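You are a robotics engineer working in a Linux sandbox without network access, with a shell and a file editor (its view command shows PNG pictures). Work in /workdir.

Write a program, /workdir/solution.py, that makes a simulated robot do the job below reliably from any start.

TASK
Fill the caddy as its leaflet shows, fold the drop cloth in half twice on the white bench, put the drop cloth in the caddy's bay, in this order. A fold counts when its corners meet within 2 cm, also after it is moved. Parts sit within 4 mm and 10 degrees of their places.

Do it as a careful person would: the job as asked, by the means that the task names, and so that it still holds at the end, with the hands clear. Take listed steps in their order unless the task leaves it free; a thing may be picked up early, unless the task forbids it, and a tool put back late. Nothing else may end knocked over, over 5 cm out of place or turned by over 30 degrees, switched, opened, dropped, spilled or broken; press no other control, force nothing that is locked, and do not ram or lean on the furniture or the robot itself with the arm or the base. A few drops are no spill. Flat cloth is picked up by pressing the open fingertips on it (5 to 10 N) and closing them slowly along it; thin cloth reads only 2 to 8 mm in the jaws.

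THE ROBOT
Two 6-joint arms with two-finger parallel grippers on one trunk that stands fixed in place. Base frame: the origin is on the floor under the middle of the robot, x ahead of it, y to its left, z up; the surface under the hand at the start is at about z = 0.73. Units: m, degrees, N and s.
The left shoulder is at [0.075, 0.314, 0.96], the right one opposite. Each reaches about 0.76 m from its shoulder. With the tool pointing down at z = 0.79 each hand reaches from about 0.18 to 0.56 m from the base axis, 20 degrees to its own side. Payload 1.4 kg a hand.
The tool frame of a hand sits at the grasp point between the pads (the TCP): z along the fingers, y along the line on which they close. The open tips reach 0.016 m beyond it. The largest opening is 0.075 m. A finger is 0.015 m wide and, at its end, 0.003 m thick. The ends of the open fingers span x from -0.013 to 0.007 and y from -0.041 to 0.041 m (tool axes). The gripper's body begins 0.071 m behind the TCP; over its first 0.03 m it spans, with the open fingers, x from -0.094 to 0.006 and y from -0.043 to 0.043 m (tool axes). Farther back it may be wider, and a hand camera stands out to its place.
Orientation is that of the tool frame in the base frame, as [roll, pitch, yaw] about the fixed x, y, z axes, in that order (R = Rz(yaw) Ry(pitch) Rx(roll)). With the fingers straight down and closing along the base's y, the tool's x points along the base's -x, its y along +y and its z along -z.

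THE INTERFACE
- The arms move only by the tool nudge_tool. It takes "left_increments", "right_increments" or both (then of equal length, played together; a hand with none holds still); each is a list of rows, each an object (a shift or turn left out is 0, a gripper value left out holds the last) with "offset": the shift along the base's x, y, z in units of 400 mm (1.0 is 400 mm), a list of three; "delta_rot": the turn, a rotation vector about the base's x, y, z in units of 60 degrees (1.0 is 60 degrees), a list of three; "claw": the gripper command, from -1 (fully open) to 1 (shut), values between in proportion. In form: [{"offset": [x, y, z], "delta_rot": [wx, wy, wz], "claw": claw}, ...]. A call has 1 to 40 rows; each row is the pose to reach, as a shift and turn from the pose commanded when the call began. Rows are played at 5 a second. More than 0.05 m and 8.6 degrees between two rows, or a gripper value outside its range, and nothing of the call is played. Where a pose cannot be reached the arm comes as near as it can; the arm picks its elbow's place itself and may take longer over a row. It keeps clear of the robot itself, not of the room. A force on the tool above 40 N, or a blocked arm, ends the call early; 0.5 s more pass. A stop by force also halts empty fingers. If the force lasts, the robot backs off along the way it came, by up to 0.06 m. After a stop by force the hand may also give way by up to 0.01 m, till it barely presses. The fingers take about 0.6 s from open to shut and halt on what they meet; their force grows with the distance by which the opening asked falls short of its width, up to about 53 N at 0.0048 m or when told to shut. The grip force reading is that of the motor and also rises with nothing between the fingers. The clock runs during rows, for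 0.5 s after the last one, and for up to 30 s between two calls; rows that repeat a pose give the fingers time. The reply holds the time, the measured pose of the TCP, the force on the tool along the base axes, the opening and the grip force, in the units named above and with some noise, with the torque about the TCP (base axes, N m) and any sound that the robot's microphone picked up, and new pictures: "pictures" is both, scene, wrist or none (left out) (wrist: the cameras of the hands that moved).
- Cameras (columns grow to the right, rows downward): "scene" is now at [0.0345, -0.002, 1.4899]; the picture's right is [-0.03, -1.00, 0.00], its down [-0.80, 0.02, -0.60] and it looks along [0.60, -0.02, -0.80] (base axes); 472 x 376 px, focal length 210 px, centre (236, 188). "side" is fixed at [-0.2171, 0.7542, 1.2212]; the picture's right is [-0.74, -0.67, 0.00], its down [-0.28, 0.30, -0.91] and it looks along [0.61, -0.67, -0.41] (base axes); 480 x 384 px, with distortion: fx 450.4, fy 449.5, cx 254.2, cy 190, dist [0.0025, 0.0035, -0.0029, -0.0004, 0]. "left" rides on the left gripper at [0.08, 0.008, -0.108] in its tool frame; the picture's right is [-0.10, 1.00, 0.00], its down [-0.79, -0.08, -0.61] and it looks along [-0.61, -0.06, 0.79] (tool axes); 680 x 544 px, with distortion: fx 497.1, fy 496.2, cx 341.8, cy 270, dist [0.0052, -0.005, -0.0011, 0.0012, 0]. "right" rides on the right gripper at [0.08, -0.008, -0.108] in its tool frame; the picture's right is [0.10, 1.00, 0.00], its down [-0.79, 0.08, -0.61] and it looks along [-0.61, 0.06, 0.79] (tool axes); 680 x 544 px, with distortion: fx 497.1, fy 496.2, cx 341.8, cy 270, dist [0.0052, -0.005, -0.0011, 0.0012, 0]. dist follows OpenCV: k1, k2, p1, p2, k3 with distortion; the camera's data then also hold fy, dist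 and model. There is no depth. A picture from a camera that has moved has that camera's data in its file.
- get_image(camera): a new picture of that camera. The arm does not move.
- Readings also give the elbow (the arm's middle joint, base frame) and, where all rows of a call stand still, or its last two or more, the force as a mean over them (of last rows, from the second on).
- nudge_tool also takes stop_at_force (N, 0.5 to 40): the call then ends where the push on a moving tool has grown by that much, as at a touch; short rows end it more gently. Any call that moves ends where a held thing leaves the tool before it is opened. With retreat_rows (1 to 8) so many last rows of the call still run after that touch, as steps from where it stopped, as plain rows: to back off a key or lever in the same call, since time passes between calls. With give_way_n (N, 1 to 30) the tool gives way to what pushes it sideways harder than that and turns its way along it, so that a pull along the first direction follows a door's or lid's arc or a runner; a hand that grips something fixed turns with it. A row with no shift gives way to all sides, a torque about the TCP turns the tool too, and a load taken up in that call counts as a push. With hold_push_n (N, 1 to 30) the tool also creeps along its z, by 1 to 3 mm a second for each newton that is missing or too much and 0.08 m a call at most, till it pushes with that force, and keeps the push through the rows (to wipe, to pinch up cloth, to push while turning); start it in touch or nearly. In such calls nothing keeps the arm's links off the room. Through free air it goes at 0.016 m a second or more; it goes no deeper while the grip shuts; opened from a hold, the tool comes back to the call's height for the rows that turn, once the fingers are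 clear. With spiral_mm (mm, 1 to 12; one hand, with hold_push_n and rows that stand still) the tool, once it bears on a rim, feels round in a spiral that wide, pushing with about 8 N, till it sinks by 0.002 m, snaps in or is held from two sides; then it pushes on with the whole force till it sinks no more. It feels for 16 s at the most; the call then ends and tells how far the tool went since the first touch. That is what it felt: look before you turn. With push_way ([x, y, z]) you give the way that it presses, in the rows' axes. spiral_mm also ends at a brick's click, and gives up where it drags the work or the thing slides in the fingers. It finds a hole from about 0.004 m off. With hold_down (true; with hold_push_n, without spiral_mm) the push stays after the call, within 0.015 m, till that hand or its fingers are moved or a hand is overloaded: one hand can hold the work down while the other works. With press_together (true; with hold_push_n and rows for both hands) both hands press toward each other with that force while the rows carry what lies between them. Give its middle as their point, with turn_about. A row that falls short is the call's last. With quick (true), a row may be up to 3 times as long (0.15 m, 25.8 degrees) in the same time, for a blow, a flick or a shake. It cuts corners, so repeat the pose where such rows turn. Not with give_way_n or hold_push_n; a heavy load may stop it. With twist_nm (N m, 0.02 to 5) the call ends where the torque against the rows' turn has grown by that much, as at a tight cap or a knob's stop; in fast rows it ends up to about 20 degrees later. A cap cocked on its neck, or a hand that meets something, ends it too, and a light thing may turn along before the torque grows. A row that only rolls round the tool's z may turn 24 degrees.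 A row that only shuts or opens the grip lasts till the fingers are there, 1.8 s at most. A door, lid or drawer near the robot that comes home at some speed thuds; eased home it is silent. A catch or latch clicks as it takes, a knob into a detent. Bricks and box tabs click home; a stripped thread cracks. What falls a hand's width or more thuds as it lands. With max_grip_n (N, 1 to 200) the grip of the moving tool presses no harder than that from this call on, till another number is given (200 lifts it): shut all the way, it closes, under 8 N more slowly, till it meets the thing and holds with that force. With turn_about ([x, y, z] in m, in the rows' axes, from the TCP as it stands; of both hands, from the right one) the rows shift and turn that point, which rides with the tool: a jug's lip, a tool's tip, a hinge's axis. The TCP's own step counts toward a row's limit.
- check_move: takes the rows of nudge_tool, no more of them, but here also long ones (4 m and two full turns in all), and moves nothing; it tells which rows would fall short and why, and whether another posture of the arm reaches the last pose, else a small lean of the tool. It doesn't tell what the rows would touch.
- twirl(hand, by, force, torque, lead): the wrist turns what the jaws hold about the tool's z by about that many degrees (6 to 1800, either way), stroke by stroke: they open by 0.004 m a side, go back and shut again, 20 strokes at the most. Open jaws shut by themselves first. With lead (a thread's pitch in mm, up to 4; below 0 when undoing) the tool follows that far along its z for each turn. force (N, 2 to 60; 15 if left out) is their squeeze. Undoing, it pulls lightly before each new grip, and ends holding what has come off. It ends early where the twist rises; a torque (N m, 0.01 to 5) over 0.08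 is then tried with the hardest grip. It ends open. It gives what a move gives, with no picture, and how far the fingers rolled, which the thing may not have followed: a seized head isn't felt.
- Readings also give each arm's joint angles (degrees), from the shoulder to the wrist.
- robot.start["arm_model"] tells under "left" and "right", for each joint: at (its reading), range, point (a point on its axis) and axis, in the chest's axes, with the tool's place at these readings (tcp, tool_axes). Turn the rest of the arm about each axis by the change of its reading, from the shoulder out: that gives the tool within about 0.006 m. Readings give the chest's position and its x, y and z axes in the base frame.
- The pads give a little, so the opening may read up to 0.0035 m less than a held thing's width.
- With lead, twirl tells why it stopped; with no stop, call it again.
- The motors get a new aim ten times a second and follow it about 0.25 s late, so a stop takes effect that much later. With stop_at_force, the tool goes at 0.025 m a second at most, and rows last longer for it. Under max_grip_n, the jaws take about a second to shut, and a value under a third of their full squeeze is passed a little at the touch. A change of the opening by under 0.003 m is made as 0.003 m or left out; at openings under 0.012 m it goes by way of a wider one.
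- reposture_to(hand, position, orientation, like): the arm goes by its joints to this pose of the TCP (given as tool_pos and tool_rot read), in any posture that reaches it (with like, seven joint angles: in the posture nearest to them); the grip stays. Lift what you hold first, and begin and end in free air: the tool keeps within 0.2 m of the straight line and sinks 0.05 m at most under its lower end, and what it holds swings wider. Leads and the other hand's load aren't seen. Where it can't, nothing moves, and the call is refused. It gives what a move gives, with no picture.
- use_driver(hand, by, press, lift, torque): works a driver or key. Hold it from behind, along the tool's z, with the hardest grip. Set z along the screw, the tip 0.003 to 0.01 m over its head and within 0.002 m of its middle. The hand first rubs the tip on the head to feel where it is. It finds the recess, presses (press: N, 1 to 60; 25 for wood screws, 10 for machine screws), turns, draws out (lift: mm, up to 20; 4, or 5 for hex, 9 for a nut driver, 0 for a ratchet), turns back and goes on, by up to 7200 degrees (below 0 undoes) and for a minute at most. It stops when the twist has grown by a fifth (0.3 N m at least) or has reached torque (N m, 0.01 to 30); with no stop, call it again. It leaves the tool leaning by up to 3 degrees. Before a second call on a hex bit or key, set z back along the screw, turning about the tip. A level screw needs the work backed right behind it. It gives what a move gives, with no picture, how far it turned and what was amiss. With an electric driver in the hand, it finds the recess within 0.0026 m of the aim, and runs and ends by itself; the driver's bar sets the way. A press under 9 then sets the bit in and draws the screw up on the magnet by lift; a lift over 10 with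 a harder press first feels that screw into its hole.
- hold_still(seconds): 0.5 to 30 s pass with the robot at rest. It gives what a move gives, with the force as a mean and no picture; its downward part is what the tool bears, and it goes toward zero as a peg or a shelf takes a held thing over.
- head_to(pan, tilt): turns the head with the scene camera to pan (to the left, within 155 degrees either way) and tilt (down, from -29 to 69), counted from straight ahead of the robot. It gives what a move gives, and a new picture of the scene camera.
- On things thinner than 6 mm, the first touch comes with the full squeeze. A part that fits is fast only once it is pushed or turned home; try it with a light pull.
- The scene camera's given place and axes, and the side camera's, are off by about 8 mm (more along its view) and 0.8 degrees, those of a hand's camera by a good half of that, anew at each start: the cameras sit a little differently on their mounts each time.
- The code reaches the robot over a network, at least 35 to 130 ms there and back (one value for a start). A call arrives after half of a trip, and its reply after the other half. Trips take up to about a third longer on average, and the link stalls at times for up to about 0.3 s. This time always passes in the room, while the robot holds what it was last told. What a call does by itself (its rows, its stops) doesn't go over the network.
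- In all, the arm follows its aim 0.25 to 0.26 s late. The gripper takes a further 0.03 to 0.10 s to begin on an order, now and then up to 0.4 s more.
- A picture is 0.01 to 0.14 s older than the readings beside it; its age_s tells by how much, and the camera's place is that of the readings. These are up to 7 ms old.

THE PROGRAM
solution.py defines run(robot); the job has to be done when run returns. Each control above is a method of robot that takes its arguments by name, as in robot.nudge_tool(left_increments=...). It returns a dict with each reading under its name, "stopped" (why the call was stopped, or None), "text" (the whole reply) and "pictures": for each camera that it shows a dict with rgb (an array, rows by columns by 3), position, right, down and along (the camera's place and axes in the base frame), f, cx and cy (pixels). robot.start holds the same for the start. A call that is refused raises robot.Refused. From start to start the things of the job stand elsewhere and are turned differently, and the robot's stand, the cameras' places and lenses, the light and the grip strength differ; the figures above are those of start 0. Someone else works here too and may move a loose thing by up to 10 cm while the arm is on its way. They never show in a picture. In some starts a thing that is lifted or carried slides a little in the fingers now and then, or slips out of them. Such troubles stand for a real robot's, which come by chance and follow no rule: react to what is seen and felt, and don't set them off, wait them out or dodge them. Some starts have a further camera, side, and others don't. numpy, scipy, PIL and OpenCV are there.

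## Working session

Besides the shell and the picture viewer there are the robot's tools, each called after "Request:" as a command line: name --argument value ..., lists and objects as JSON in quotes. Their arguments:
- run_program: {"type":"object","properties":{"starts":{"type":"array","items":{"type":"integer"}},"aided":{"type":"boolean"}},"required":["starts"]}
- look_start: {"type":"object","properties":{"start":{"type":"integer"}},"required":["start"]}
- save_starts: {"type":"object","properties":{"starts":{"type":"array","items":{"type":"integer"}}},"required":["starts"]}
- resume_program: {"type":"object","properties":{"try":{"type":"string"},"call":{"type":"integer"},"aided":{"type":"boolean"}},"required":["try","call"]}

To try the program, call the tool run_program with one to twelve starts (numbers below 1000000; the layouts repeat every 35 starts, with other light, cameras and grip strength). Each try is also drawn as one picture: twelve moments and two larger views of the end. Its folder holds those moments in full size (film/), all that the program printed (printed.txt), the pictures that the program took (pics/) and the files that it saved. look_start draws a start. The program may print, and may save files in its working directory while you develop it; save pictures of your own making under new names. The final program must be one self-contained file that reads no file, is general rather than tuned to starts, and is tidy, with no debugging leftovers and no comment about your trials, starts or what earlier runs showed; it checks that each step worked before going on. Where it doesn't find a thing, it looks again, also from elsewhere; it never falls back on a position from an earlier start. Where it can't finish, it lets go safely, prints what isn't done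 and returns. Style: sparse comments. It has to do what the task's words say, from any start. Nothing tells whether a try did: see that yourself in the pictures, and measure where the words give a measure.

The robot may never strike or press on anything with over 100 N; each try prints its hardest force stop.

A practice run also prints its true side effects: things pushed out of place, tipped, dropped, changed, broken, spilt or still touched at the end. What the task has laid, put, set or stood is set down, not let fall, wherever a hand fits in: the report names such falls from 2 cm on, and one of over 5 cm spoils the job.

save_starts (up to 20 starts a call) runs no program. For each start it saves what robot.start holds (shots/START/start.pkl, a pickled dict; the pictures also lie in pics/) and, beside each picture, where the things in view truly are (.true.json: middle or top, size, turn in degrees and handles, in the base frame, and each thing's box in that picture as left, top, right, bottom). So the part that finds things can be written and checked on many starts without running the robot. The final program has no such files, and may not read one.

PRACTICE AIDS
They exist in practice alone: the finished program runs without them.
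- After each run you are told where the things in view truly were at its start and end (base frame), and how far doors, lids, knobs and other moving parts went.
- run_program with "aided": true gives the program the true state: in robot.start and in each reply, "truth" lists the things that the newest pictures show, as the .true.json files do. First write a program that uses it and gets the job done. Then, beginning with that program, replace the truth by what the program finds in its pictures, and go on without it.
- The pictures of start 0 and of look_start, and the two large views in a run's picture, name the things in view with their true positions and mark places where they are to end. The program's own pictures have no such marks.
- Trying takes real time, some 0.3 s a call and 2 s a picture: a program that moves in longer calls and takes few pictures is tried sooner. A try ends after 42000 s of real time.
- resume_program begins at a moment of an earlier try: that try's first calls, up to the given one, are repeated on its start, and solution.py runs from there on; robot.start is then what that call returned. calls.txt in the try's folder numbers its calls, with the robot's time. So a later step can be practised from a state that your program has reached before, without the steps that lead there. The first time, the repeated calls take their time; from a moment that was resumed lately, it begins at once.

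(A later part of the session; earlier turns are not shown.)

```bash
cd /workdir && cat dev/rec.py dev/xb.py dev/xs.py dev/xd.py dev/x17.py dev/y4.py
```

```text
# ---- development harness (not part of the final program)
import os, pickle, time, traceback
np.set_printoptions(precision=4, suppress=True, linewidth=170)
START = int(os.getcwd().split('start')[-1]) if 'start' in os.getcwd() else -1
_LOG = None; LIMIT = 1e9
def log(*a):
    global _LOG
    if _LOG is None: _LOG = open('log.txt', 'w') if START >= 0 else __import__('sys').stdout
    print(*a, file=_LOG, flush=True)
class Recorder:
    def __init__(s, robot):
        s._r = robot; s.start = robot.start; s.Refused = robot.Refused; s.n = 0
        s.f = open('calls.pkl', 'wb'); s._dump('start', {}, robot.start); s.truth = {}; s._truth(robot.start)
    def _truth(s, r):
        t = r.get('truth') or []
        if isinstance(t, dict): t = t.get('things', [])
        if t: s.fresh = t
        for x in t: s.truth[x['name']] = x
    def _dump(s, name, k, r):
        r = dict(r)
        if r.get('pictures'): r['pictures'] = {c: {**p, 'rgb': cv2.imencode('.png', np.asarray(p['rgb']), [cv2.IMWRITE_PNG_COMPRESSION, 1])[1]} for c, p in r['pictures'].items()}
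        pickle.dump((name, k, r), s.f); s.f.flush()
    def __getattr__(s, name):
        def call(**k):
            r = getattr(s._r, name)(**k); s.n += 1; s._dump(name, k, r); s._truth(r)
            if r.get('time', 0) > LIMIT: raise TimeoutError
            return r
        return call
def state_of(w):
    return dict(arms=[{k: v for k, v in a.__dict__.items()} for a in w.arms], marks=[m.place for m in (w.world.caddy, w.world.board, w.world.sheet)],
                parts={k: (p.foot, p.axis) for k, p in w.world.parts.items()}, done=w.world.done)
def dump_state(w, name='state'):
    pickle.dump(state_of(w), open(f'{name}.pkl', 'wb')); log('state', name, 'after call', w.robot.n)
def load_state(cls, robot, path):
    d = pickle.load(open(path, 'rb')); w = cls.__new__(cls); w.robot = robot; w.reply = robot.start; w.sightings = []
    w.left, w.right = w.arms = Arm.__new__(Arm), Arm.__new__(Arm)
    for a, s in zip(w.arms, d['arms']): a.__dict__.update({'tilt': np.array([-.002 * s['side'], .015, 0]), 'attempt': None, 'failures': [], 'shyness': 0, **s})
    w.world = World(*(k(p) for k, p in zip((Caddy, Board, Sheet), d['marks'])), w.arms)
    w.world.parts = {k: Part(k, *v) for k, v in d['parts'].items()}; w.world.done = d['done']
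    return w
def corners_now(w, cams=('scene', 'side')):
    for c in cams:
        try: w.robot.get_image(camera=c)
        except Exception: pass
    t = w.robot.truth.get('drop cloth', {}); return np.array(t.get('own_corners', np.zeros((4, 3)))), t.get('top_z'), t.get('lies_open')
def note(w, tag, *arms):
    for a in arms or w.arms:
        p, R = a.pose(); log(w.robot.n, tag, a.name, 'p', p, 'pitch %.1f' % np.degrees(np.arccos(-R[2, 2])), 'F', a.force, 'w %.4f g %.1f' % (a.width, w.reply[a.name + '_grip_force']), 'stop', w.reply['stopped'])
STIFF = np.array([80, 80, 80, 10, 10, 10.])
def push_aim(a, F):
    p, R, o, ax = forward(a.base, a.q + a.offsets); tau = np.cross(ax, p + R[:, 2] * .014 - o) @ F
    return a.q + a.lag[:, 0] + tau / STIFF + a.lag[:, 1] * np.clip(tau / STIFF / a.lag[:, 1], -1, 1)
def fresh_state(cls, robot):
    w = load_state(cls, robot, f'/workdir/states/s{START}.pkl')
    for a in w.arms:
        a.read(robot.start); a.forget_aim(); a.opening = OPEN; a.lag[:, 1] = radians([0.25, 1.1, 0.8, 0.6, 0.7, 0.7])
    if type(robot).__name__ == 'Fake': robot.arms = {a.name: a for a in w.arms}
    return w
if 'Fake' not in globals(): Fake = int
def setup(robot):
    w = fresh_state(Worker, Recorder(robot)); oc = np.array(w.robot.truth['drop cloth']['own_corners'])
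    true = Sheet([*oc.mean(0)[:2], bearing(oc[3] + oc[2] - oc[0] - oc[1])]); sh = Sheet(w.world.sheet.place)
    w.mine = lambda p: sh.world(true.local(np.array(p)))
    for c in PAINTS:
        t = w.robot.truth.get(c + ' paint pot')
        if t and not isinstance(robot, Fake): w.world.parts[c] = Part(c, w.mine(t['centre']) - [0, 0, .022])
    return w
def show(w, tag, cams=('scene',)):
    c, top, op = corners_now(w, cams); log('   CLOTH', tag, w.robot.n, 't %.0f' % w.reply['time'], c.round(3).tolist(), top, op); return w.mine(c)
def plan(w, tips, wishes, *a, most=.014, **k):
    t = time.time(); poses, lack = fit_attitudes(w.world, tips, wishes, *a, **k)
    dev = lambda R, wish: (lambda d: '%d/%d' % (np.degrees(wrap(d[0])), np.degrees(norm(d[1:]))))(attitude_of(R) - wish)
    log('   GAPS %.3f' % lack, ' | '.join(' '.join(dev(R[i], wishes[arm][i]) for i in ((-1,) if len(R) < 10 else (3, 6, 9, -1))) for arm, (p, R) in poses.items()))
    if lack > most: raise Trouble('lack')
    return poses
class Nip:
    def __init__(s, a, point, heading, opening, lean, inward=None, tilt=0):
        radial = bearing(point - a.base); s.a, s.point, s.opening, s.slide, s.roll = a, point, opening, np.zeros(3), 0
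        s.heading = radial + wrap(heading - radial); s.wish = attitude(s.heading, radians(lean))
        if inward is not None:
            t = radians(tilt); s.slide = opening / 2 * (inward * (2 - cos(t)) - UP * sin(t)); s.roll = np.sign(inward @ level(heading + pi / 2)) * sin(t); s.wish[1:] += t * inward[:2]
def pinch(w, nips, force=6, rows=6, least=0):
    arms = [n.a for n in nips]
    poses = plan(w, {n.a: n.point - np.outer([1, 0], n.slide) for n in nips}, {n.a: [n.wish] * 2 for n in nips}, [3, .5, .5], .04, {n.a: n.roll for n in nips})
    for n in nips: n.pose = tip_pose(n.point - n.slide, attitude_of(poses[n.a][1][1]))
    at = lambda dz, out=0: {n.a: n.a.raised(n.pose[0] + out * n.a.side * NORTH, n.pose[1], n.pose[0][2] + dz) for n in nips}
    if max(norm(a.pose()[0] - p) for a, (p, R) in at(0).items()) > .07: w.travel(at(.05, .03 * (len(nips) - 1)), openings={n.a: n.opening for n in nips})
    w.reach(at(.015), tries=1, openings={n.a: n.opening for n in nips}); w.reach(at(.006), .0015, speed=.25, pictures='wrist'); note(w, 'over', *arms)
    log('   goal', [n.pose[0] for n in nips], [round(n.opening, 4) for n in nips])
    q0 = {a: a.aim - a.q for a in arms}
    w.move({a: a.line([(p - .004 * UP, R)]) for a, (p, R) in at(0).items()}, .15, free=False); note(w, 'touched', *arms)
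    for attempt in range(3):
        goal = {a: push_aim(a, -force * UP) for a in arms}; left = {n.a: min(1, n.a.width / n.opening) for n in nips}
        w.send({a: list(np.linspace(a.aim, goal[a], 4)[1:]) for a in arms}, {a: min(a.width, n.opening) for a, n in zip(arms, nips)}); note(w, 'pressed', *arms)
        dq = {n.a: n.a.joints(n.a.pose()[0] + n.slide * left[n.a], n.a.pose()[1]) - n.a.q for n in nips}; k = max(2, round(rows * max(left.values()))); t = np.arange(1, k + 1) / k
        ok = w.send({a: list(goal[a] + np.outer(t, dq[a])) for a in arms}, {n.a: n.opening * left[n.a] * (1 - t) for n in nips}); note(w, 'closed', *arms)
        if ok: break
    if arms[-1].width < least:
        show(w, 'thin', (arms[-1].name,)); w.send({a: [a.aim] * rows for a in arms}, {n.a: n.opening * np.arange(1, rows + 1) / rows for n in nips}); w.send({a: list(np.linspace(a.aim, a.q + a.lag[:, 0], 3)) for a in arms})
        w.move({a: a.line([at(.02)[a]]) for a in arms}, .4, pictures='wrist'); show(w, 'undone'); return False
    if ok: w.send({a: list(np.linspace(a.aim, a.q + a.lag[:, 0], 3)) for a in arms}, pictures='wrist')
    note(w, 'eased', *arms); return True
def tip_now(a): p, R = a.pose(); return p + R @ [.001, 0, .0145]
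def drape(w, arms, hang, goal, way, spin, back=20, stretch=0, floor=BENCH, high=0, lead=.05, drag=.015, vary=False, keep=()):
    tips = np.array([tip_now(a) for a in arms]); mid = tips.mean(0); offs = (tips - mid) * [1, 1, 0]; offs += unit(offs) * stretch / 2
    begin = goal - way * (hang + drag + .5 * lead); top = max(floor + hang + .024, high); bent = at_height(begin + way * lead, floor + hang - .018); end = at_height(goal, floor + .009)
    keys = [(at_height(mid, z), 0) for z in (mid[2], BENCH + .25 * hang, BENCH + .65 * hang, BENCH + hang + .024)]
    keys += [(at_height(mid + t * (begin - mid), top), t) for t in (.33, .66, 1)] + [(at_height(begin, floor + hang + .012), 1)]
    keys += [(bent + t * (end - bent), 1) for t in (0, .25, .5, .75, 1)]
    way_of = {a: np.array([c + about(UP, spin * t) @ off for c, t in keys]) for a, off in zip(arms, offs)}; wishes = {}
    for a in arms:
        now = attitude_of(a.pose()[1]); now[0] = bearing(tip_now(a) - a.base) + wrap(now[0] - bearing(tip_now(a) - a.base))
        wishes[a] = np.array([[now[0] + spin * t, *((about(UP, spin * t) @ [*now[1:], 0])[:2] - radians(back) * way[:2] * np.clip((k - 8) / 4, 0, 1))] for k, (c, t) in enumerate(keys)])
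    weights = np.full((len(keys), 3), .4); weights[:, 0] = .8; weights[0] = 10; weights[6:9] = 1.2, .8, .8
    poses = plan(w, way_of, wishes, weights, 0.); first = 1
    for last, speed in ((4, .5), (7, .5), (9, .25), (13, .4)):
        if last == 7 and vary:
            for more in (.008, -.008, 0):
                w.move({a: a.line([(p[3] + more / 2 * unit(off), R[3])]) for (a, (p, R)), off in zip(poses.items(), offs)}, .3); note(w, 'arc 5', *arms); show(w, 'arc', ('side',))
        w.move({a: a.line(list(zip(p[first:last], R[first:last]))) for a, (p, R) in poses.items()}, speed, rest=2 * (last == 7), pictures='both' if last != 9 else 'scene'); note(w, 'arc %d' % last, *arms); first = last
        show(w, 'arc', ('side',) if last != 13 else ('scene',))
        if last == 4 and min(a.width for a in arms) < .0007: raise Trouble('lost')
    arms = [a for a in arms if a not in keep]; w.grip({a: .024 for a in arms}, 2)
    out = {a: (a.pose()[0] - .025 * a.pose()[1][:, 2] + .012 * way, a.pose()[1]) for a in arms}
    w.move({a: a.line([a.raised(*pose, pose[0][2] + dz) for dz in (.001, .05)]) for a, pose in out.items()}, .4, pictures='wrist')
def room(w):
    b = w.world.board.world([[x, y, 0] for x in (-.075, .075) for y in (-.145, .145)]); c = w.world.caddy.world([[x, y, 0] for x in (-.105, .105) for y in (-.188, .188)])
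    return c[:, 1].max(), b[:, 1].min()
THETA = float(os.environ.get('THETA', 52)); CX = float(os.environ.get('CX', .405))
def fold1(w, size, drag):
    sh = w.world.sheet; hx, hy = Sheet.HALF; ex, ey = sh.frame[1].T[:2]; w.park(*w.arms); low, high = room(w)
    C = np.array([max(CX, sh.place[0] - .075), np.clip(0, low + .18, high - .18), BENCH]); m = w.mirror = -1 if C[1] > 0 else 1; way = level(m * radians(THETA)); spin = m * radians(THETA) - sh.place[2]
    pinch(w, [Nip(a, sh.world([0, a.side * (hy - .016), .001]), bearing(-a.side * ey), size, 15) for a in w.arms]); show(w, 'pinched')
    drape(w, w.arms, hx - .014, C + way * .085, way, spin, 35, lead=.04, drag=drag)
    c = show(w, 'FOLD1', ('side', 'scene')); log('   FOLD1 errors', size, [np.round([(p - q) @ way, (p - q) @ np.cross(UP, way), p[2] - q[2]], 3) for p, q in ((c[0], c[3]), (c[1], c[2]))], 'centre off', ((c.mean(0) + .1 * way - C) @ np.c_[way, np.cross(UP, way)]).round(3))
    if isinstance(w.robot, Fake): c = np.array([C - .1 * way + s * hy * np.cross(UP, way) for s in (1, -1, -1, 1)]) + .003 * UP
    if max(norm(c[0] - c[3]), norm(c[1] - c[2])) > .045: raise Trouble('fold 1 too bad')
    return c
def rel(c, way): return ((c - c.mean(0)) @ np.c_[way, np.cross(UP, way), UP] * 1000).round().astype(int).tolist()
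def spread(c): return round(1000 * max(norm(p - q) for p in c for q in c))
def say(w, tag, way, cams=('side',)):
    c = show(w, tag, cams if 'side' in w.robot.start['pictures'] else ('scene',)); log('   >>', tag, spread(c), str(rel(c, way)).replace(' ', ''), 'z %d' % (1000 * (c[:, 2].min() - BENCH))); return c
def heading_now(a): now = attitude_of(a.pose()[1]); radial = bearing(tip_now(a) - a.base); now[0] = radial + wrap(now[0] - radial); return now
def follow(w, a, tips, wishes, stages, firm=()):
    tips = np.array([tip_now(a)] + tips); wishes = np.array([heading_now(a)] + wishes); weights = np.full((len(tips), 3), .5); weights[:, 0] = 1; weights[0] = 10
    for k in firm: weights[k] = 2, 1, 1
    p, R = plan(w, {a: tips}, {a: wishes}, weights, 0.)[a]; first = 1
    for last, speed, tag in stages:
        w.move({a: a.line(list(zip(p[first:last + 1], R[first:last + 1])))}, speed, rest=3 * (tag == 'hang'), pictures='wrist' if tag in ('hang', 'laid') else 'none'); first = last + 1; note(w, tag, a); yield tag
exec(open('/workdir/dev/xb.py').read())
exec('ints = ' + open('/workdir/dev/x14.py').read().split('ints = ')[1].split('def first')[0])
exec('def hem' + open('/workdir/dev/x14.py').read().split('def hem')[1].split('def let_go')[0])
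exec('def lay_plan' + open('/workdir/dev/x14.py').read().split('def lay_plan')[1].split('F = [')[0])
W, HALF = .294, .197
class Site:
    def __init__(s, K, angle): s.K, s.angle = np.asarray(K), np.asarray(angle); s.e, s.n = level(s.angle), level(s.angle + pi / 2)
    def __getitem__(s, i): return Site(s.K[i], s.angle[i])
    def at(s, x, y, z=0): return s.K + x * s.e + y * s.n + z * UP
    def attitude(s, heading, lean, towards): return np.concatenate([(s.angle + radians(heading))[..., None], radians(lean) * level(s.angle + radians(towards))[..., :2]], -1)
    def local(s, p): return (p - s.K) @ np.c_[s.e, s.n, UP]
def want(world, arm, tips, attitudes, width=.04):
    p, R = tip_pose(tips, attitudes); q = arm.joints(p, R); spheres = hand_spheres(width); spheres = spheres[spheres[:, 2] < -.01]; c, r = arm_spheres(arm.chain(q), width)
    return np.maximum(0, np.max([.1 * (.14 - margins(q).min(-1)), .014 - trunk_clearance(arm, spheres, p, R), .016 - world.clearance(spheres, p, R), .012 - (world.distance(c[:, 8:]) - r[8:]).min(-1)], 0))
def ground(world, s, length):
    g = np.array([s.at(x, y) for x in np.linspace(-.01, length + .01, 12) for y in np.linspace(-.01, .21, 9)]); bench, _, board, caddy = world.regions(g)
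    return 6 * board.mean(0) + 100 * np.maximum(0, world.sheet.place[0] - .235 - g[..., 0].min(0)) + 100 * np.maximum(0, .012 - world.distance(g + .03 * UP).min(0)) + 20 * caddy.mean(0)
def sites(xs, ys, angles):
    x, y, a = (v.ravel() for v in np.meshgrid(xs, ys, radians(angles))); return Site(np.c_[x, y, 0 * x + BENCH], a)
def face_cost(w, s, toward, options):
    costs = []
    for off, lean in options:
        u = (off if toward == 90 else 90 - off); at = (lambda a, b, z: s.at(b, a, z)) if toward == 90 else s.at; att = s.attitude(u - (90 if toward == 90 else 75), lean, u)
        costs.append(250 * np.max([want(w.world, w.right, at(*p), att, .055) for p in ((.03, .04, .026), (.13, .05, .026), (.12, .012, .034))], 0) + abs(off - 22) / 60 + (50 - lean) / 30)
    return np.min(costs, 0), np.argmin(costs, 0)
FACES = [(off, lean) for off in (-10, 10, 25, 40) for lean in (50, 40)]
def site1(w):
    s = sites(np.arange(.38, .51, .02), np.arange(-.22, .06, .015), np.arange(40, 91, 10)); world = w.world; g = ground(world, s, W); keep = g < g.min() + 2; s, g = s[keep], g[keep]
    f, k = face_cost(w, s, 90, FACES)
    lacks = [want(world, w.left, s.at(.02, .17), s.attitude(195, 10, 180)), want(world, w.right, s.at(.016, .185, .01), s.attitude(0, 20, -80)), want(world, w.left, s.at(.278, .185, .01), s.attitude(185, 20, -100)),
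             want(world, w.right, s.at(.016, -.05, .2), s.attitude(0, 15, -45)), want(world, w.left, s.at(.278, -.05, .2), s.attitude(185, 20, -100))]
    cost = g + f + 100 * np.sum(lacks, 0) + .3 * np.abs(s.angle - radians(68)); i = cost.argmin()
    log('   SITE 1', s.K[i][:2], '%.0f' % np.degrees(s.angle[i]), FACES[k[i]], 'g %.2f f %.2f' % (g[i], f[i]), ints([l[i] for l in lacks])); return s[i], FACES[k[i]]
def site2(w):
    s = sites(np.arange(.30, .45, .015), np.arange(-.18, .1, .015), np.arange(0, 51, 7.5)); world = w.world; g = ground(world, s, W / 2); keep = g < g.min() + 2; s, g = s[keep], g[keep]
    f, k = face_cost(w, s, 0, FACES)
    lacks = [want(world, w.right, s.at(.022, .025, .008), s.attitude(-80, 45, 20), .02), want(world, w.left, s.at(.025, .165, .012), s.attitude(210, 15, -90), .02), want(world, w.left, s.at(.125, .035), s.attitude(-90, 12, -80)),
             want(world, w.right, s.at(-.015, .025, .3), s.attitude(-90, 25, 40), 0.), want(world, w.left, s.at(-.015, .165, .3), s.attitude(210, 15, -90), 0.)]
    cost = g + f + 100 * np.sum(lacks, 0) + .5 * np.abs(s.angle - radians(25)); i = cost.argmin()
    log('   SITE 2', s.K[i][:2], '%.0f' % np.degrees(s.angle[i]), FACES[k[i]], 'g %.2f f %.2f' % (g[i], f[i]), ints([l[i] for l in lacks])); return s[i], FACES[k[i]]
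exec(open('/workdir/dev/xs.py').read())
CX = .405; RNG = np.random.default_rng(0)
def first(w, c1=-50):
    sh = w.world.sheet; hx, hy = Sheet.HALF; ex, ey = sh.frame[1].T[:2]; w.park(*w.arms); low, high = room(w)
    C = np.array([max(CX, sh.place[0] - .075), np.clip(0, low + .19, max(high - .18, low + .19)), BENCH]); way = level(radians(c1))
    pinch(w, [Nip(a, sh.world([0, a.side * (hy - .016), .001]), bearing(-a.side * ey), .042, 15) for a in w.arms])
    drape(w, w.arms, hx - .014, C + way * .085, way, radians(c1) - sh.place[2], 35, lead=.04, drag=.03)
    c = show(w, 'FOLD1', ('side', 'scene')); side = np.cross(UP, way); log('   >> FOLD1', ints([(c[0] - c[3]) @ np.c_[way, side], (c[1] - c[2]) @ np.c_[way, side]]))
    if fake(w): c = np.array([C - .1 * way + s * .147 * side for s in (1, -1, -1, 1)])
    return c
def pair(w, tips, wishes, sigmas, width, count=500):
    mean, spread_ = np.zeros((2, 1, 3)), 1.2; arms = list(tips)
    for _ in range(4):
        d = mean + spread_ * RNG.normal(size=(2, count, 3)); att = np.array(wishes)[:, None] + d * radians(sigmas)[:, None]
        q = {h: h.joints(*tip_pose(tips[h], x)) for h, x in zip(arms, att)}
        lack = np.max([.024 - arms_gap(q, width)] + [want(w.world, h, tips[h], x, width) for h, x in zip(arms, att)], 0); i = ((d ** 2).sum((0, 2)) + 600 * lack).argsort()[:40]
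        mean, spread_ = d[:, i].mean(1, keepdims=True), d[:, i].std(1, keepdims=True) + .05
    log('   GAPS pair %.3f' % lack[i[0]], np.degrees(att[:, i[0]] - wishes).round().tolist()); return att[:, i[0]]
def nip(w, n, force, staged, holder=None):
    a = n.a; tips, wishes = {a: [n.point + .03 * UP, n.point]}, {a: [n.wish] * 2}
    if holder: tips[holder], wishes[holder] = [tip_now(holder)] * 2, [heading_now(holder)] * 2
    weights = np.array([[[3, .5, .5]] * 2, [[20] * 3] * 2])[:len(tips)]
    pose = tip_pose(n.point, attitude_of(plan(w, {h: np.array(t) for h, t in tips.items()}, wishes, weights, .04, {a: 0})[a][1][1])); at = lambda dz: a.raised(*pose, pose[0][2] + dz)
    if holder: sidle(w, a, at(.04), openings={a: n.opening})
    elif norm(a.pose()[0] - pose[0]) > .07: w.travel({a: at(.05)}, openings={a: n.opening})
    w.reach({a: at(.016)}, tries=1, openings={a: n.opening}); w.reach({a: at(.007)}, .0012, speed=.25, pictures='wrist'); note(w, 'over', a)
    w.move({a: a.line([(pose[0] - .004 * UP, pose[1])])}, .15, free=False); note(w, 'touched', a); end = .011 if staged else 0
    for attempt in range(3):
        w.send({a: list(np.linspace(a.aim, push_aim(a, -force * UP), 4)[1:])}, {a: min(a.width, n.opening)}, max_grip_n=200); note(w, 'pressed', a)
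        if attempt == 0: p, R = a.pose(); log('   >> pressed off', ints((tip_now(a) - n.point) @ np.c_[level(n.heading), level(n.heading + pi / 2), UP]), 'slope', ints(R[2, 1] * n.opening), 'lean %.0f' % np.degrees(np.arccos(-R[2, 2])))
        k = max(2, round(6 * (a.width - end) / .042)); ok = w.send({a: [a.aim] * k}, {a: np.linspace(min(a.width, n.opening), end, k + 1)[1:]}); note(w, 'closed', a)
        if ok or a.width < end + .004: break
    if staged: w.send({a: list(np.linspace(a.aim, a.lead([a.joints(a.pose()[0] + .003 * UP, a.pose()[1])])[0], 3))}); w.grip({a: 0}, 2, pictures='wrist')
    else: w.send({a: list(np.linspace(a.aim, a.q + a.lag[:, 0], 3))}, {a: 0}, pictures='wrist')
    note(w, 'eased', a); log('   >> nipped', a.name, 'w', a.width, 'z', ints(tip_now(a)[2] - BENCH), 'stops', attempt)
def axes_of(c): side = unit((c[0] + c[3] - c[1] - c[2]) * [1, 1, 0]); return np.cross(side, UP), side
def offsets(c): way, side = axes_of(c); return np.array([(c[0] - c[3]) @ np.c_[way, side], (c[1] - c[2]) @ np.c_[way, side]])
def smooth(w, mid, way, side):
    a = w.left; p, R = a.pose(); w.grip({a: .02}, 2); w.move({a: a.line([(p - .045 * R[:, 2], R)])}, .4)
    tips = {h: mid + .018 * way + h.side * .085 * side for h in w.arms}; att = dict(zip(tips, pair(w, tips, [attitude(bearing(tips[h] - h.base), .15) for h in tips], np.array([[40, 12, 12]] * 2), 0.)))
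    at = lambda out, z: {h: tip_pose(tips[h] + out * h.side * side + z * UP, att[h]) for h in tips}
    w.reach({a: at(0, .04)[a]}, tries=1, openings={a: 0}); sidle(w, w.right, at(0, .04)[w.right], openings={w.right: 0}); w.reach(at(0, .008), tries=1)
    w.move({h: h.line([pose]) for h, pose in at(0, -.004).items()}, .15, free=False); goal = {h: push_aim(h, -5 * UP) for h in tips}; w.send({h: list(np.linspace(h.aim, goal[h], 3)) for h in tips})
    dq = {h: h.joints(*at(.036, 0)[h]) - h.joints(*at(0, 0)[h]) for h in tips}; w.send({h: list(goal[h] + np.outer(np.arange(1, 8) / 7, dq[h])) for h in tips}); note(w, 'smoothed'); w.ease(*tips)
    w.move({h: h.line([(h.pose()[0] + .05 * UP, h.pose()[1])]) for h in tips}, .4, pictures='wrist'); w.park(w.right)
def site(w):
    s = sites(np.arange(.31, .38, .015), np.arange(-.12, .12, .015), np.arange(-45, 1, 7.5)); world = w.world
    g = np.array([s.at(x, y) for x in np.linspace(-.01, .21, 9) for y in np.linspace(-.05, .155, 9)]); _, _, board, caddy = world.regions(g)
    cost = 6 * board.mean(0) + 100 * np.maximum(0, world.sheet.place[0] - .225 - g[..., 0].min(0)) + 150 * np.maximum(0, .012 - world.distance(g + .03 * UP).min(0)) + 20 * caddy.mean(0)
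    C = np.min([100 * want(world, w.right, s.at(.178, .128, .009), s.attitude(h, lean, 60), 0.) + lean / 40 + (180 - h) / 60 for h in (165, 145, 125) for lean in (0, 15, 30, 40)], 0)
    M = 100 * np.max([want(world, w.right, s.at(*p), s.attitude(35, 42, 35), .07) for p in ((.03, .02, .016), (0, 0, .04))], 0)
    total = cost + C + M + 2 * np.abs(s.angle - radians(-10)) + 10 * np.abs(s.K[:, 0] - .34); i = total.argmin()
    log('   GAPS SITE', s.K[i][:2], '%.0f' % np.degrees(s.angle[i]), 'ground %.2f C %.2f M %.2f' % (cost[i], C[i], M[i])); return s[i]
def second(w, c, opening, force, staged, inset, always=False):
    a, b = w.right, w.left; w.park(a)
    for attempt in range(3):
        way, side = axes_of(c); mid = at_height(c.mean(0), BENCH + .002); before = offsets(c); strip = np.abs(before[:, 0]).mean() / 2
        nip(w, Nip(b, mid + (strip + inset) * way, bearing(way), opening, 25), force, staged)
        d = show(w, 'B', ('side', 'scene')); d = c if fake(w) else d; drawn = (d - c) @ side * [-1, 1, 1, -1]; log('   >> B', (opening, force, staged, inset), 'top', ints(drawn[:2]), 'bottom', ints(drawn[[3, 2]]), 'now', ints(offsets(d)))
        if np.abs(drawn[:2] - drawn[[3, 2]]).max() < .008 and b.width > .0015 and not (always and attempt == 0) or attempt == 2: break
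        smooth(w, mid, way, side); d = show(w, 'smooth', ('side', 'scene')); c = c if fake(w) else d; log('   >> smoothed', ints(offsets(c)), 'lengths', ints([norm(c[0] - c[1]), norm(c[3] - c[2])]))
    nip(w, Nip(a, mid + .177 * way + .001 * UP, bearing(-way), .044, 25), 10, staged, b); S = site(w)
    drape(w, [a, b], .128, S.at(.095, .135), S.n, S.angle - bearing(way), 15, lead=.04, drag=.025, keep=(b,))
    c = say(w, 'FOLD2', S.n)
    if fake(w): return S
    if spread(c) > 60: raise Trouble('fold 2 too bad')
    log('   >> K', ints(S.local(c)), 'left tip', ints(S.local(tip_now(b))), 'w', b.width); K = at_height(c.mean(0), BENCH); return Site(K, bearing(tip_now(b) - .012 * S.e - K) - pi / 2)
def flap(w, S, beta, extra, z, depth, pitch):
    a, b = w.right, w.left; n, e = S.e, S.n; beta = radians(beta); h = level(bearing(e) - beta); across = np.cross(UP, h); P = tip_now(b); L = (P - S.K) @ e + .003; inset = (P - S.K) @ n; axes = np.c_[h, across, UP]
    top = S.K + (L * cos(beta) + inset * sin(beta)) * h + (L * sin(beta) - inset * cos(beta) + extra) * UP; G = S.K + (depth + (z - extra) * cos(beta)) / sin(beta) * h + z * UP; now = heading_now(b)
    A, B = pair(w, {a: G, b: top}, [attitude(bearing(h), radians(pitch)), attitude(bearing(h) - .3, radians(25), bearing(h) + pi)], np.array([[10, 10, 8], [30, 30, 30]]), .07)
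    w.travel({a: w.viewpoint(a, S.K, .24, 0, 20, lowest=.86) or w.parking(a)}, pictures='wrist') if False else None
    sidle(w, a, tip_pose(G - .07 * h + .07 * UP, A - np.r_[0, .3 * h[:2]]), openings={a: OPEN}, pictures='wrist')
    up = [tip_pose(P + t * (top - P), now + t * (B - now)) for t in (0, .25, .5, .75, 1)]
    w.move({b: b.line(up[1:])}, .4); w.reach({b: up[-1]}, .002, tries=1, pictures='both'); c = show(w, 'flap', ('side',)); log('   >> flap', (np.degrees(beta).round(), extra, z, depth, pitch), 'L', ints(L), spread(c), ints((c - S.K) @ axes))
    w.reach({a: tip_pose(G - .032 * h + .02 * UP, A)}, .003, tries=1, pictures='both'); w.reach({a: tip_pose(G, A)}, .002, tries=2, speed=.3, pictures='wrist'); note(w, 'astride', a)
    c = show(w, 'astride', ('side',)); log('   >> astride', ints((c - S.K) @ axes), 'tip', ints((tip_now(a) - S.K) @ axes))
    w.send({a: [a.aim] * 6}, {a: np.linspace(OPEN, 0, 7)[1:]}, max_grip_n=200); w.grip({a: 0}, 2, pictures='wrist')
    c = show(w, 'held', ('side',)); log('   >> HELD', spread(c), 'w', a.width, ints((c - tip_now(a)) @ a.pose()[1]))
    w.move({b: b.line([up[3], up[2], up[1]])}, .5); w.grip({b: .024}, 2); p, R = b.pose(); w.move({b: b.line([(p - .025 * R[:, 2] + .01 * e, R), b.raised(p + .03 * e, R, p[2] + .06)])}, .5); w.park(b)
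    if a.width < .0012: raise Trouble('empty')
def lay_way(w, K, e, n, floor, lean, twist):
    a = w.right; u = unit(.18 * n + .115 * e); flip = np.cross(e, n)[2]; hang = .212; end = at_height(K + .033 * e + .02 * n, floor + .011); begin = end + (hang - .03) * u
    h1 = near(a, end, bearing(u) - flip * pi / 2); back = -radians(twist) * level(h1)[:2]; here, now = tip_now(a), heading_now(a); top = BENCH + hang + (.03 if floor == BENCH else .09); z0 = floor + hang
    over = here + .07 * unit(np.r_[now[1:], 0])
    tips = [here] + [at_height(here + t * (over - here), here[2] + t * (top - here[2])) for t in (.33, .66, 1)] + [at_height(over + t * (begin - over), top) for t in (.33, .66, 1)] + [at_height(begin, z0 - .005)]
    tips += [at_height(begin + t * (end - begin), z0 - .005 + f * (end[2] - z0 + .005)) for t, f in ((.2, .15), (.5, .45), (.8, .78), (1, 1))] + [end - .02 * u + .035 * UP]
    wishes = [now] + [np.r_[now[0], t * now[1:]] for t in (.8, .55, .3)] + [np.r_[now[0] + t * (h1 - now[0]), .3 * (1 - t) * now[1:] + t * (.4 * u[:2] + back)] for t in (.33, .66, 1, 1)] + [np.r_[h1, (.4 + t * (radians(lean) - .4)) * u[:2] + back] for t in (0, .3, .7, 1, 1)]
    weights = np.full((13, 3), .4); weights[:, 0] = 1; weights[0] = 10; weights[11] = 1.5, 1, 1
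    poses, lack = fit_attitudes(w.world, {a: np.array(tips)}, {a: np.array(wishes)}, weights, .01); p, R = poses[a]; d = attitude_of(R[11]) - wishes[11]; d[0] = wrap(d[0])
    log('   GAPS lay %.3f flip %d dev' % (lack, round(flip)), np.degrees(d).round()); return 100 * lack + abs(d[0]) + norm(d[1:]), p, R, u, e
def put(w, cost, p, R, u, e, tag, keep):
    a = w.right; first = 1
    if cost > 3.5: raise Trouble('no lay')
    for last, speed, step in ((3, .5, 'hang'), (7, .5, 'over'), (11, .35, 'laid')):
        w.move({a: a.line(list(zip(p[first:last + 1], R[first:last + 1])))}, speed, rest=2 * (step == 'hang'), pictures='both' if step != 'over' else 'none'); first = last + 1; note(w, step, a)
        if step != 'over': say(w, step + ' w %.4f' % a.width, e)
    got = np.degrees(heading_now(a)[1:] @ u[:2]); w.grip({a: .016}, 2); q, S = a.pose()
    if not keep: w.move({a: a.line([(q - .025 * S[:, 2], S), (p[12], R[12])])}, .3, pictures='wrist')
    c = say(w, f'{tag} got {got:.0f}', e)
    if keep: w.grip({a: 0}, 3)
    return c
def finish(w, S, lean, twist):
    a = w.right; cad = w.world.caddy; ex, ey = cad.frame[1].T[:2]; bay = cad.world([0, .055, 0])
    put(w, *lay_way(w, S.K, S.n, S.e, BENCH, lean, twist), 'BENCH', True)
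    options = [lay_way(w, bay - .065 * e - .09 * n, e, n, BENCH + Caddy.FLOOR, lean, twist) for e in (ex, -ex) for n in (ey, -ey)]
    best = min(options, key=lambda o: o[0]); log('   >> bay cost', [round(float(o[0]), 2) for o in options])
    c = put(w, *best, 'BAY', False); log('   >> in bay', ints(cad.local(c) - [0, .055, 0]))
    w.travel({a: w.viewpoint(a, bay, .36, 0, 0, lowest=.88)}, pictures='wrist')
exec(open('/workdir/dev/xd.py').read())
B = [(.042, 12, False, .012), (.046, 12, True, .012), (.046, 9, False, .014), (.043, 15, True, .011), (.044, 9, True, .015)]
M = [(55, .004, .016, .02, 42), (45, .004, .014, .018, 42), (55, .014, .02, .022, 48), (45, .012, .018, .02, 48)]
def run(robot):
    w = setup(robot); t0 = time.time(); w.robot.head_to(pan=0, tilt=60); k = (1, 2, 3, 5, 7, 8, 12, 13, 15, 16).index(START)
    for name in Caddy.HOLES: w.world.parts['seat', name] = w.world.seat(name)
    try:
        S = second(w, first(w), *B[k % 5], always=k in (0, 6)); flap(w, S, *M[k % 4]); finish(w, S, 45, (0, 20)[k // 2 % 2])
    except Exception: log(traceback.format_exc()); print('ERR')
    finally: log('real %.0f sim %.0f' % (time.time() - t0, w.reply['time']))
LIMIT = 1000
def run(robot):
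    w = Filler(Recorder(robot)); t0 = time.time()
    try:
        w.world = w.overview(); w.find_pots(w.survey()); dump_state(w)
        for a in w.arms: log(a.name, 'tilt', a.tilt, 'shift', a.shift, 'offsets', np.degrees(a.offsets))
        w.fill(); w.park(*w.arms); w.robot.head_to(pan=-10, tilt=55)
    except Exception: log(traceback.format_exc()); print('ERR')
    log('real %.0f' % (time.time() - t0), 'sim', w.reply['time'], 'done', w.world.done); print(len(w.world.done))
```

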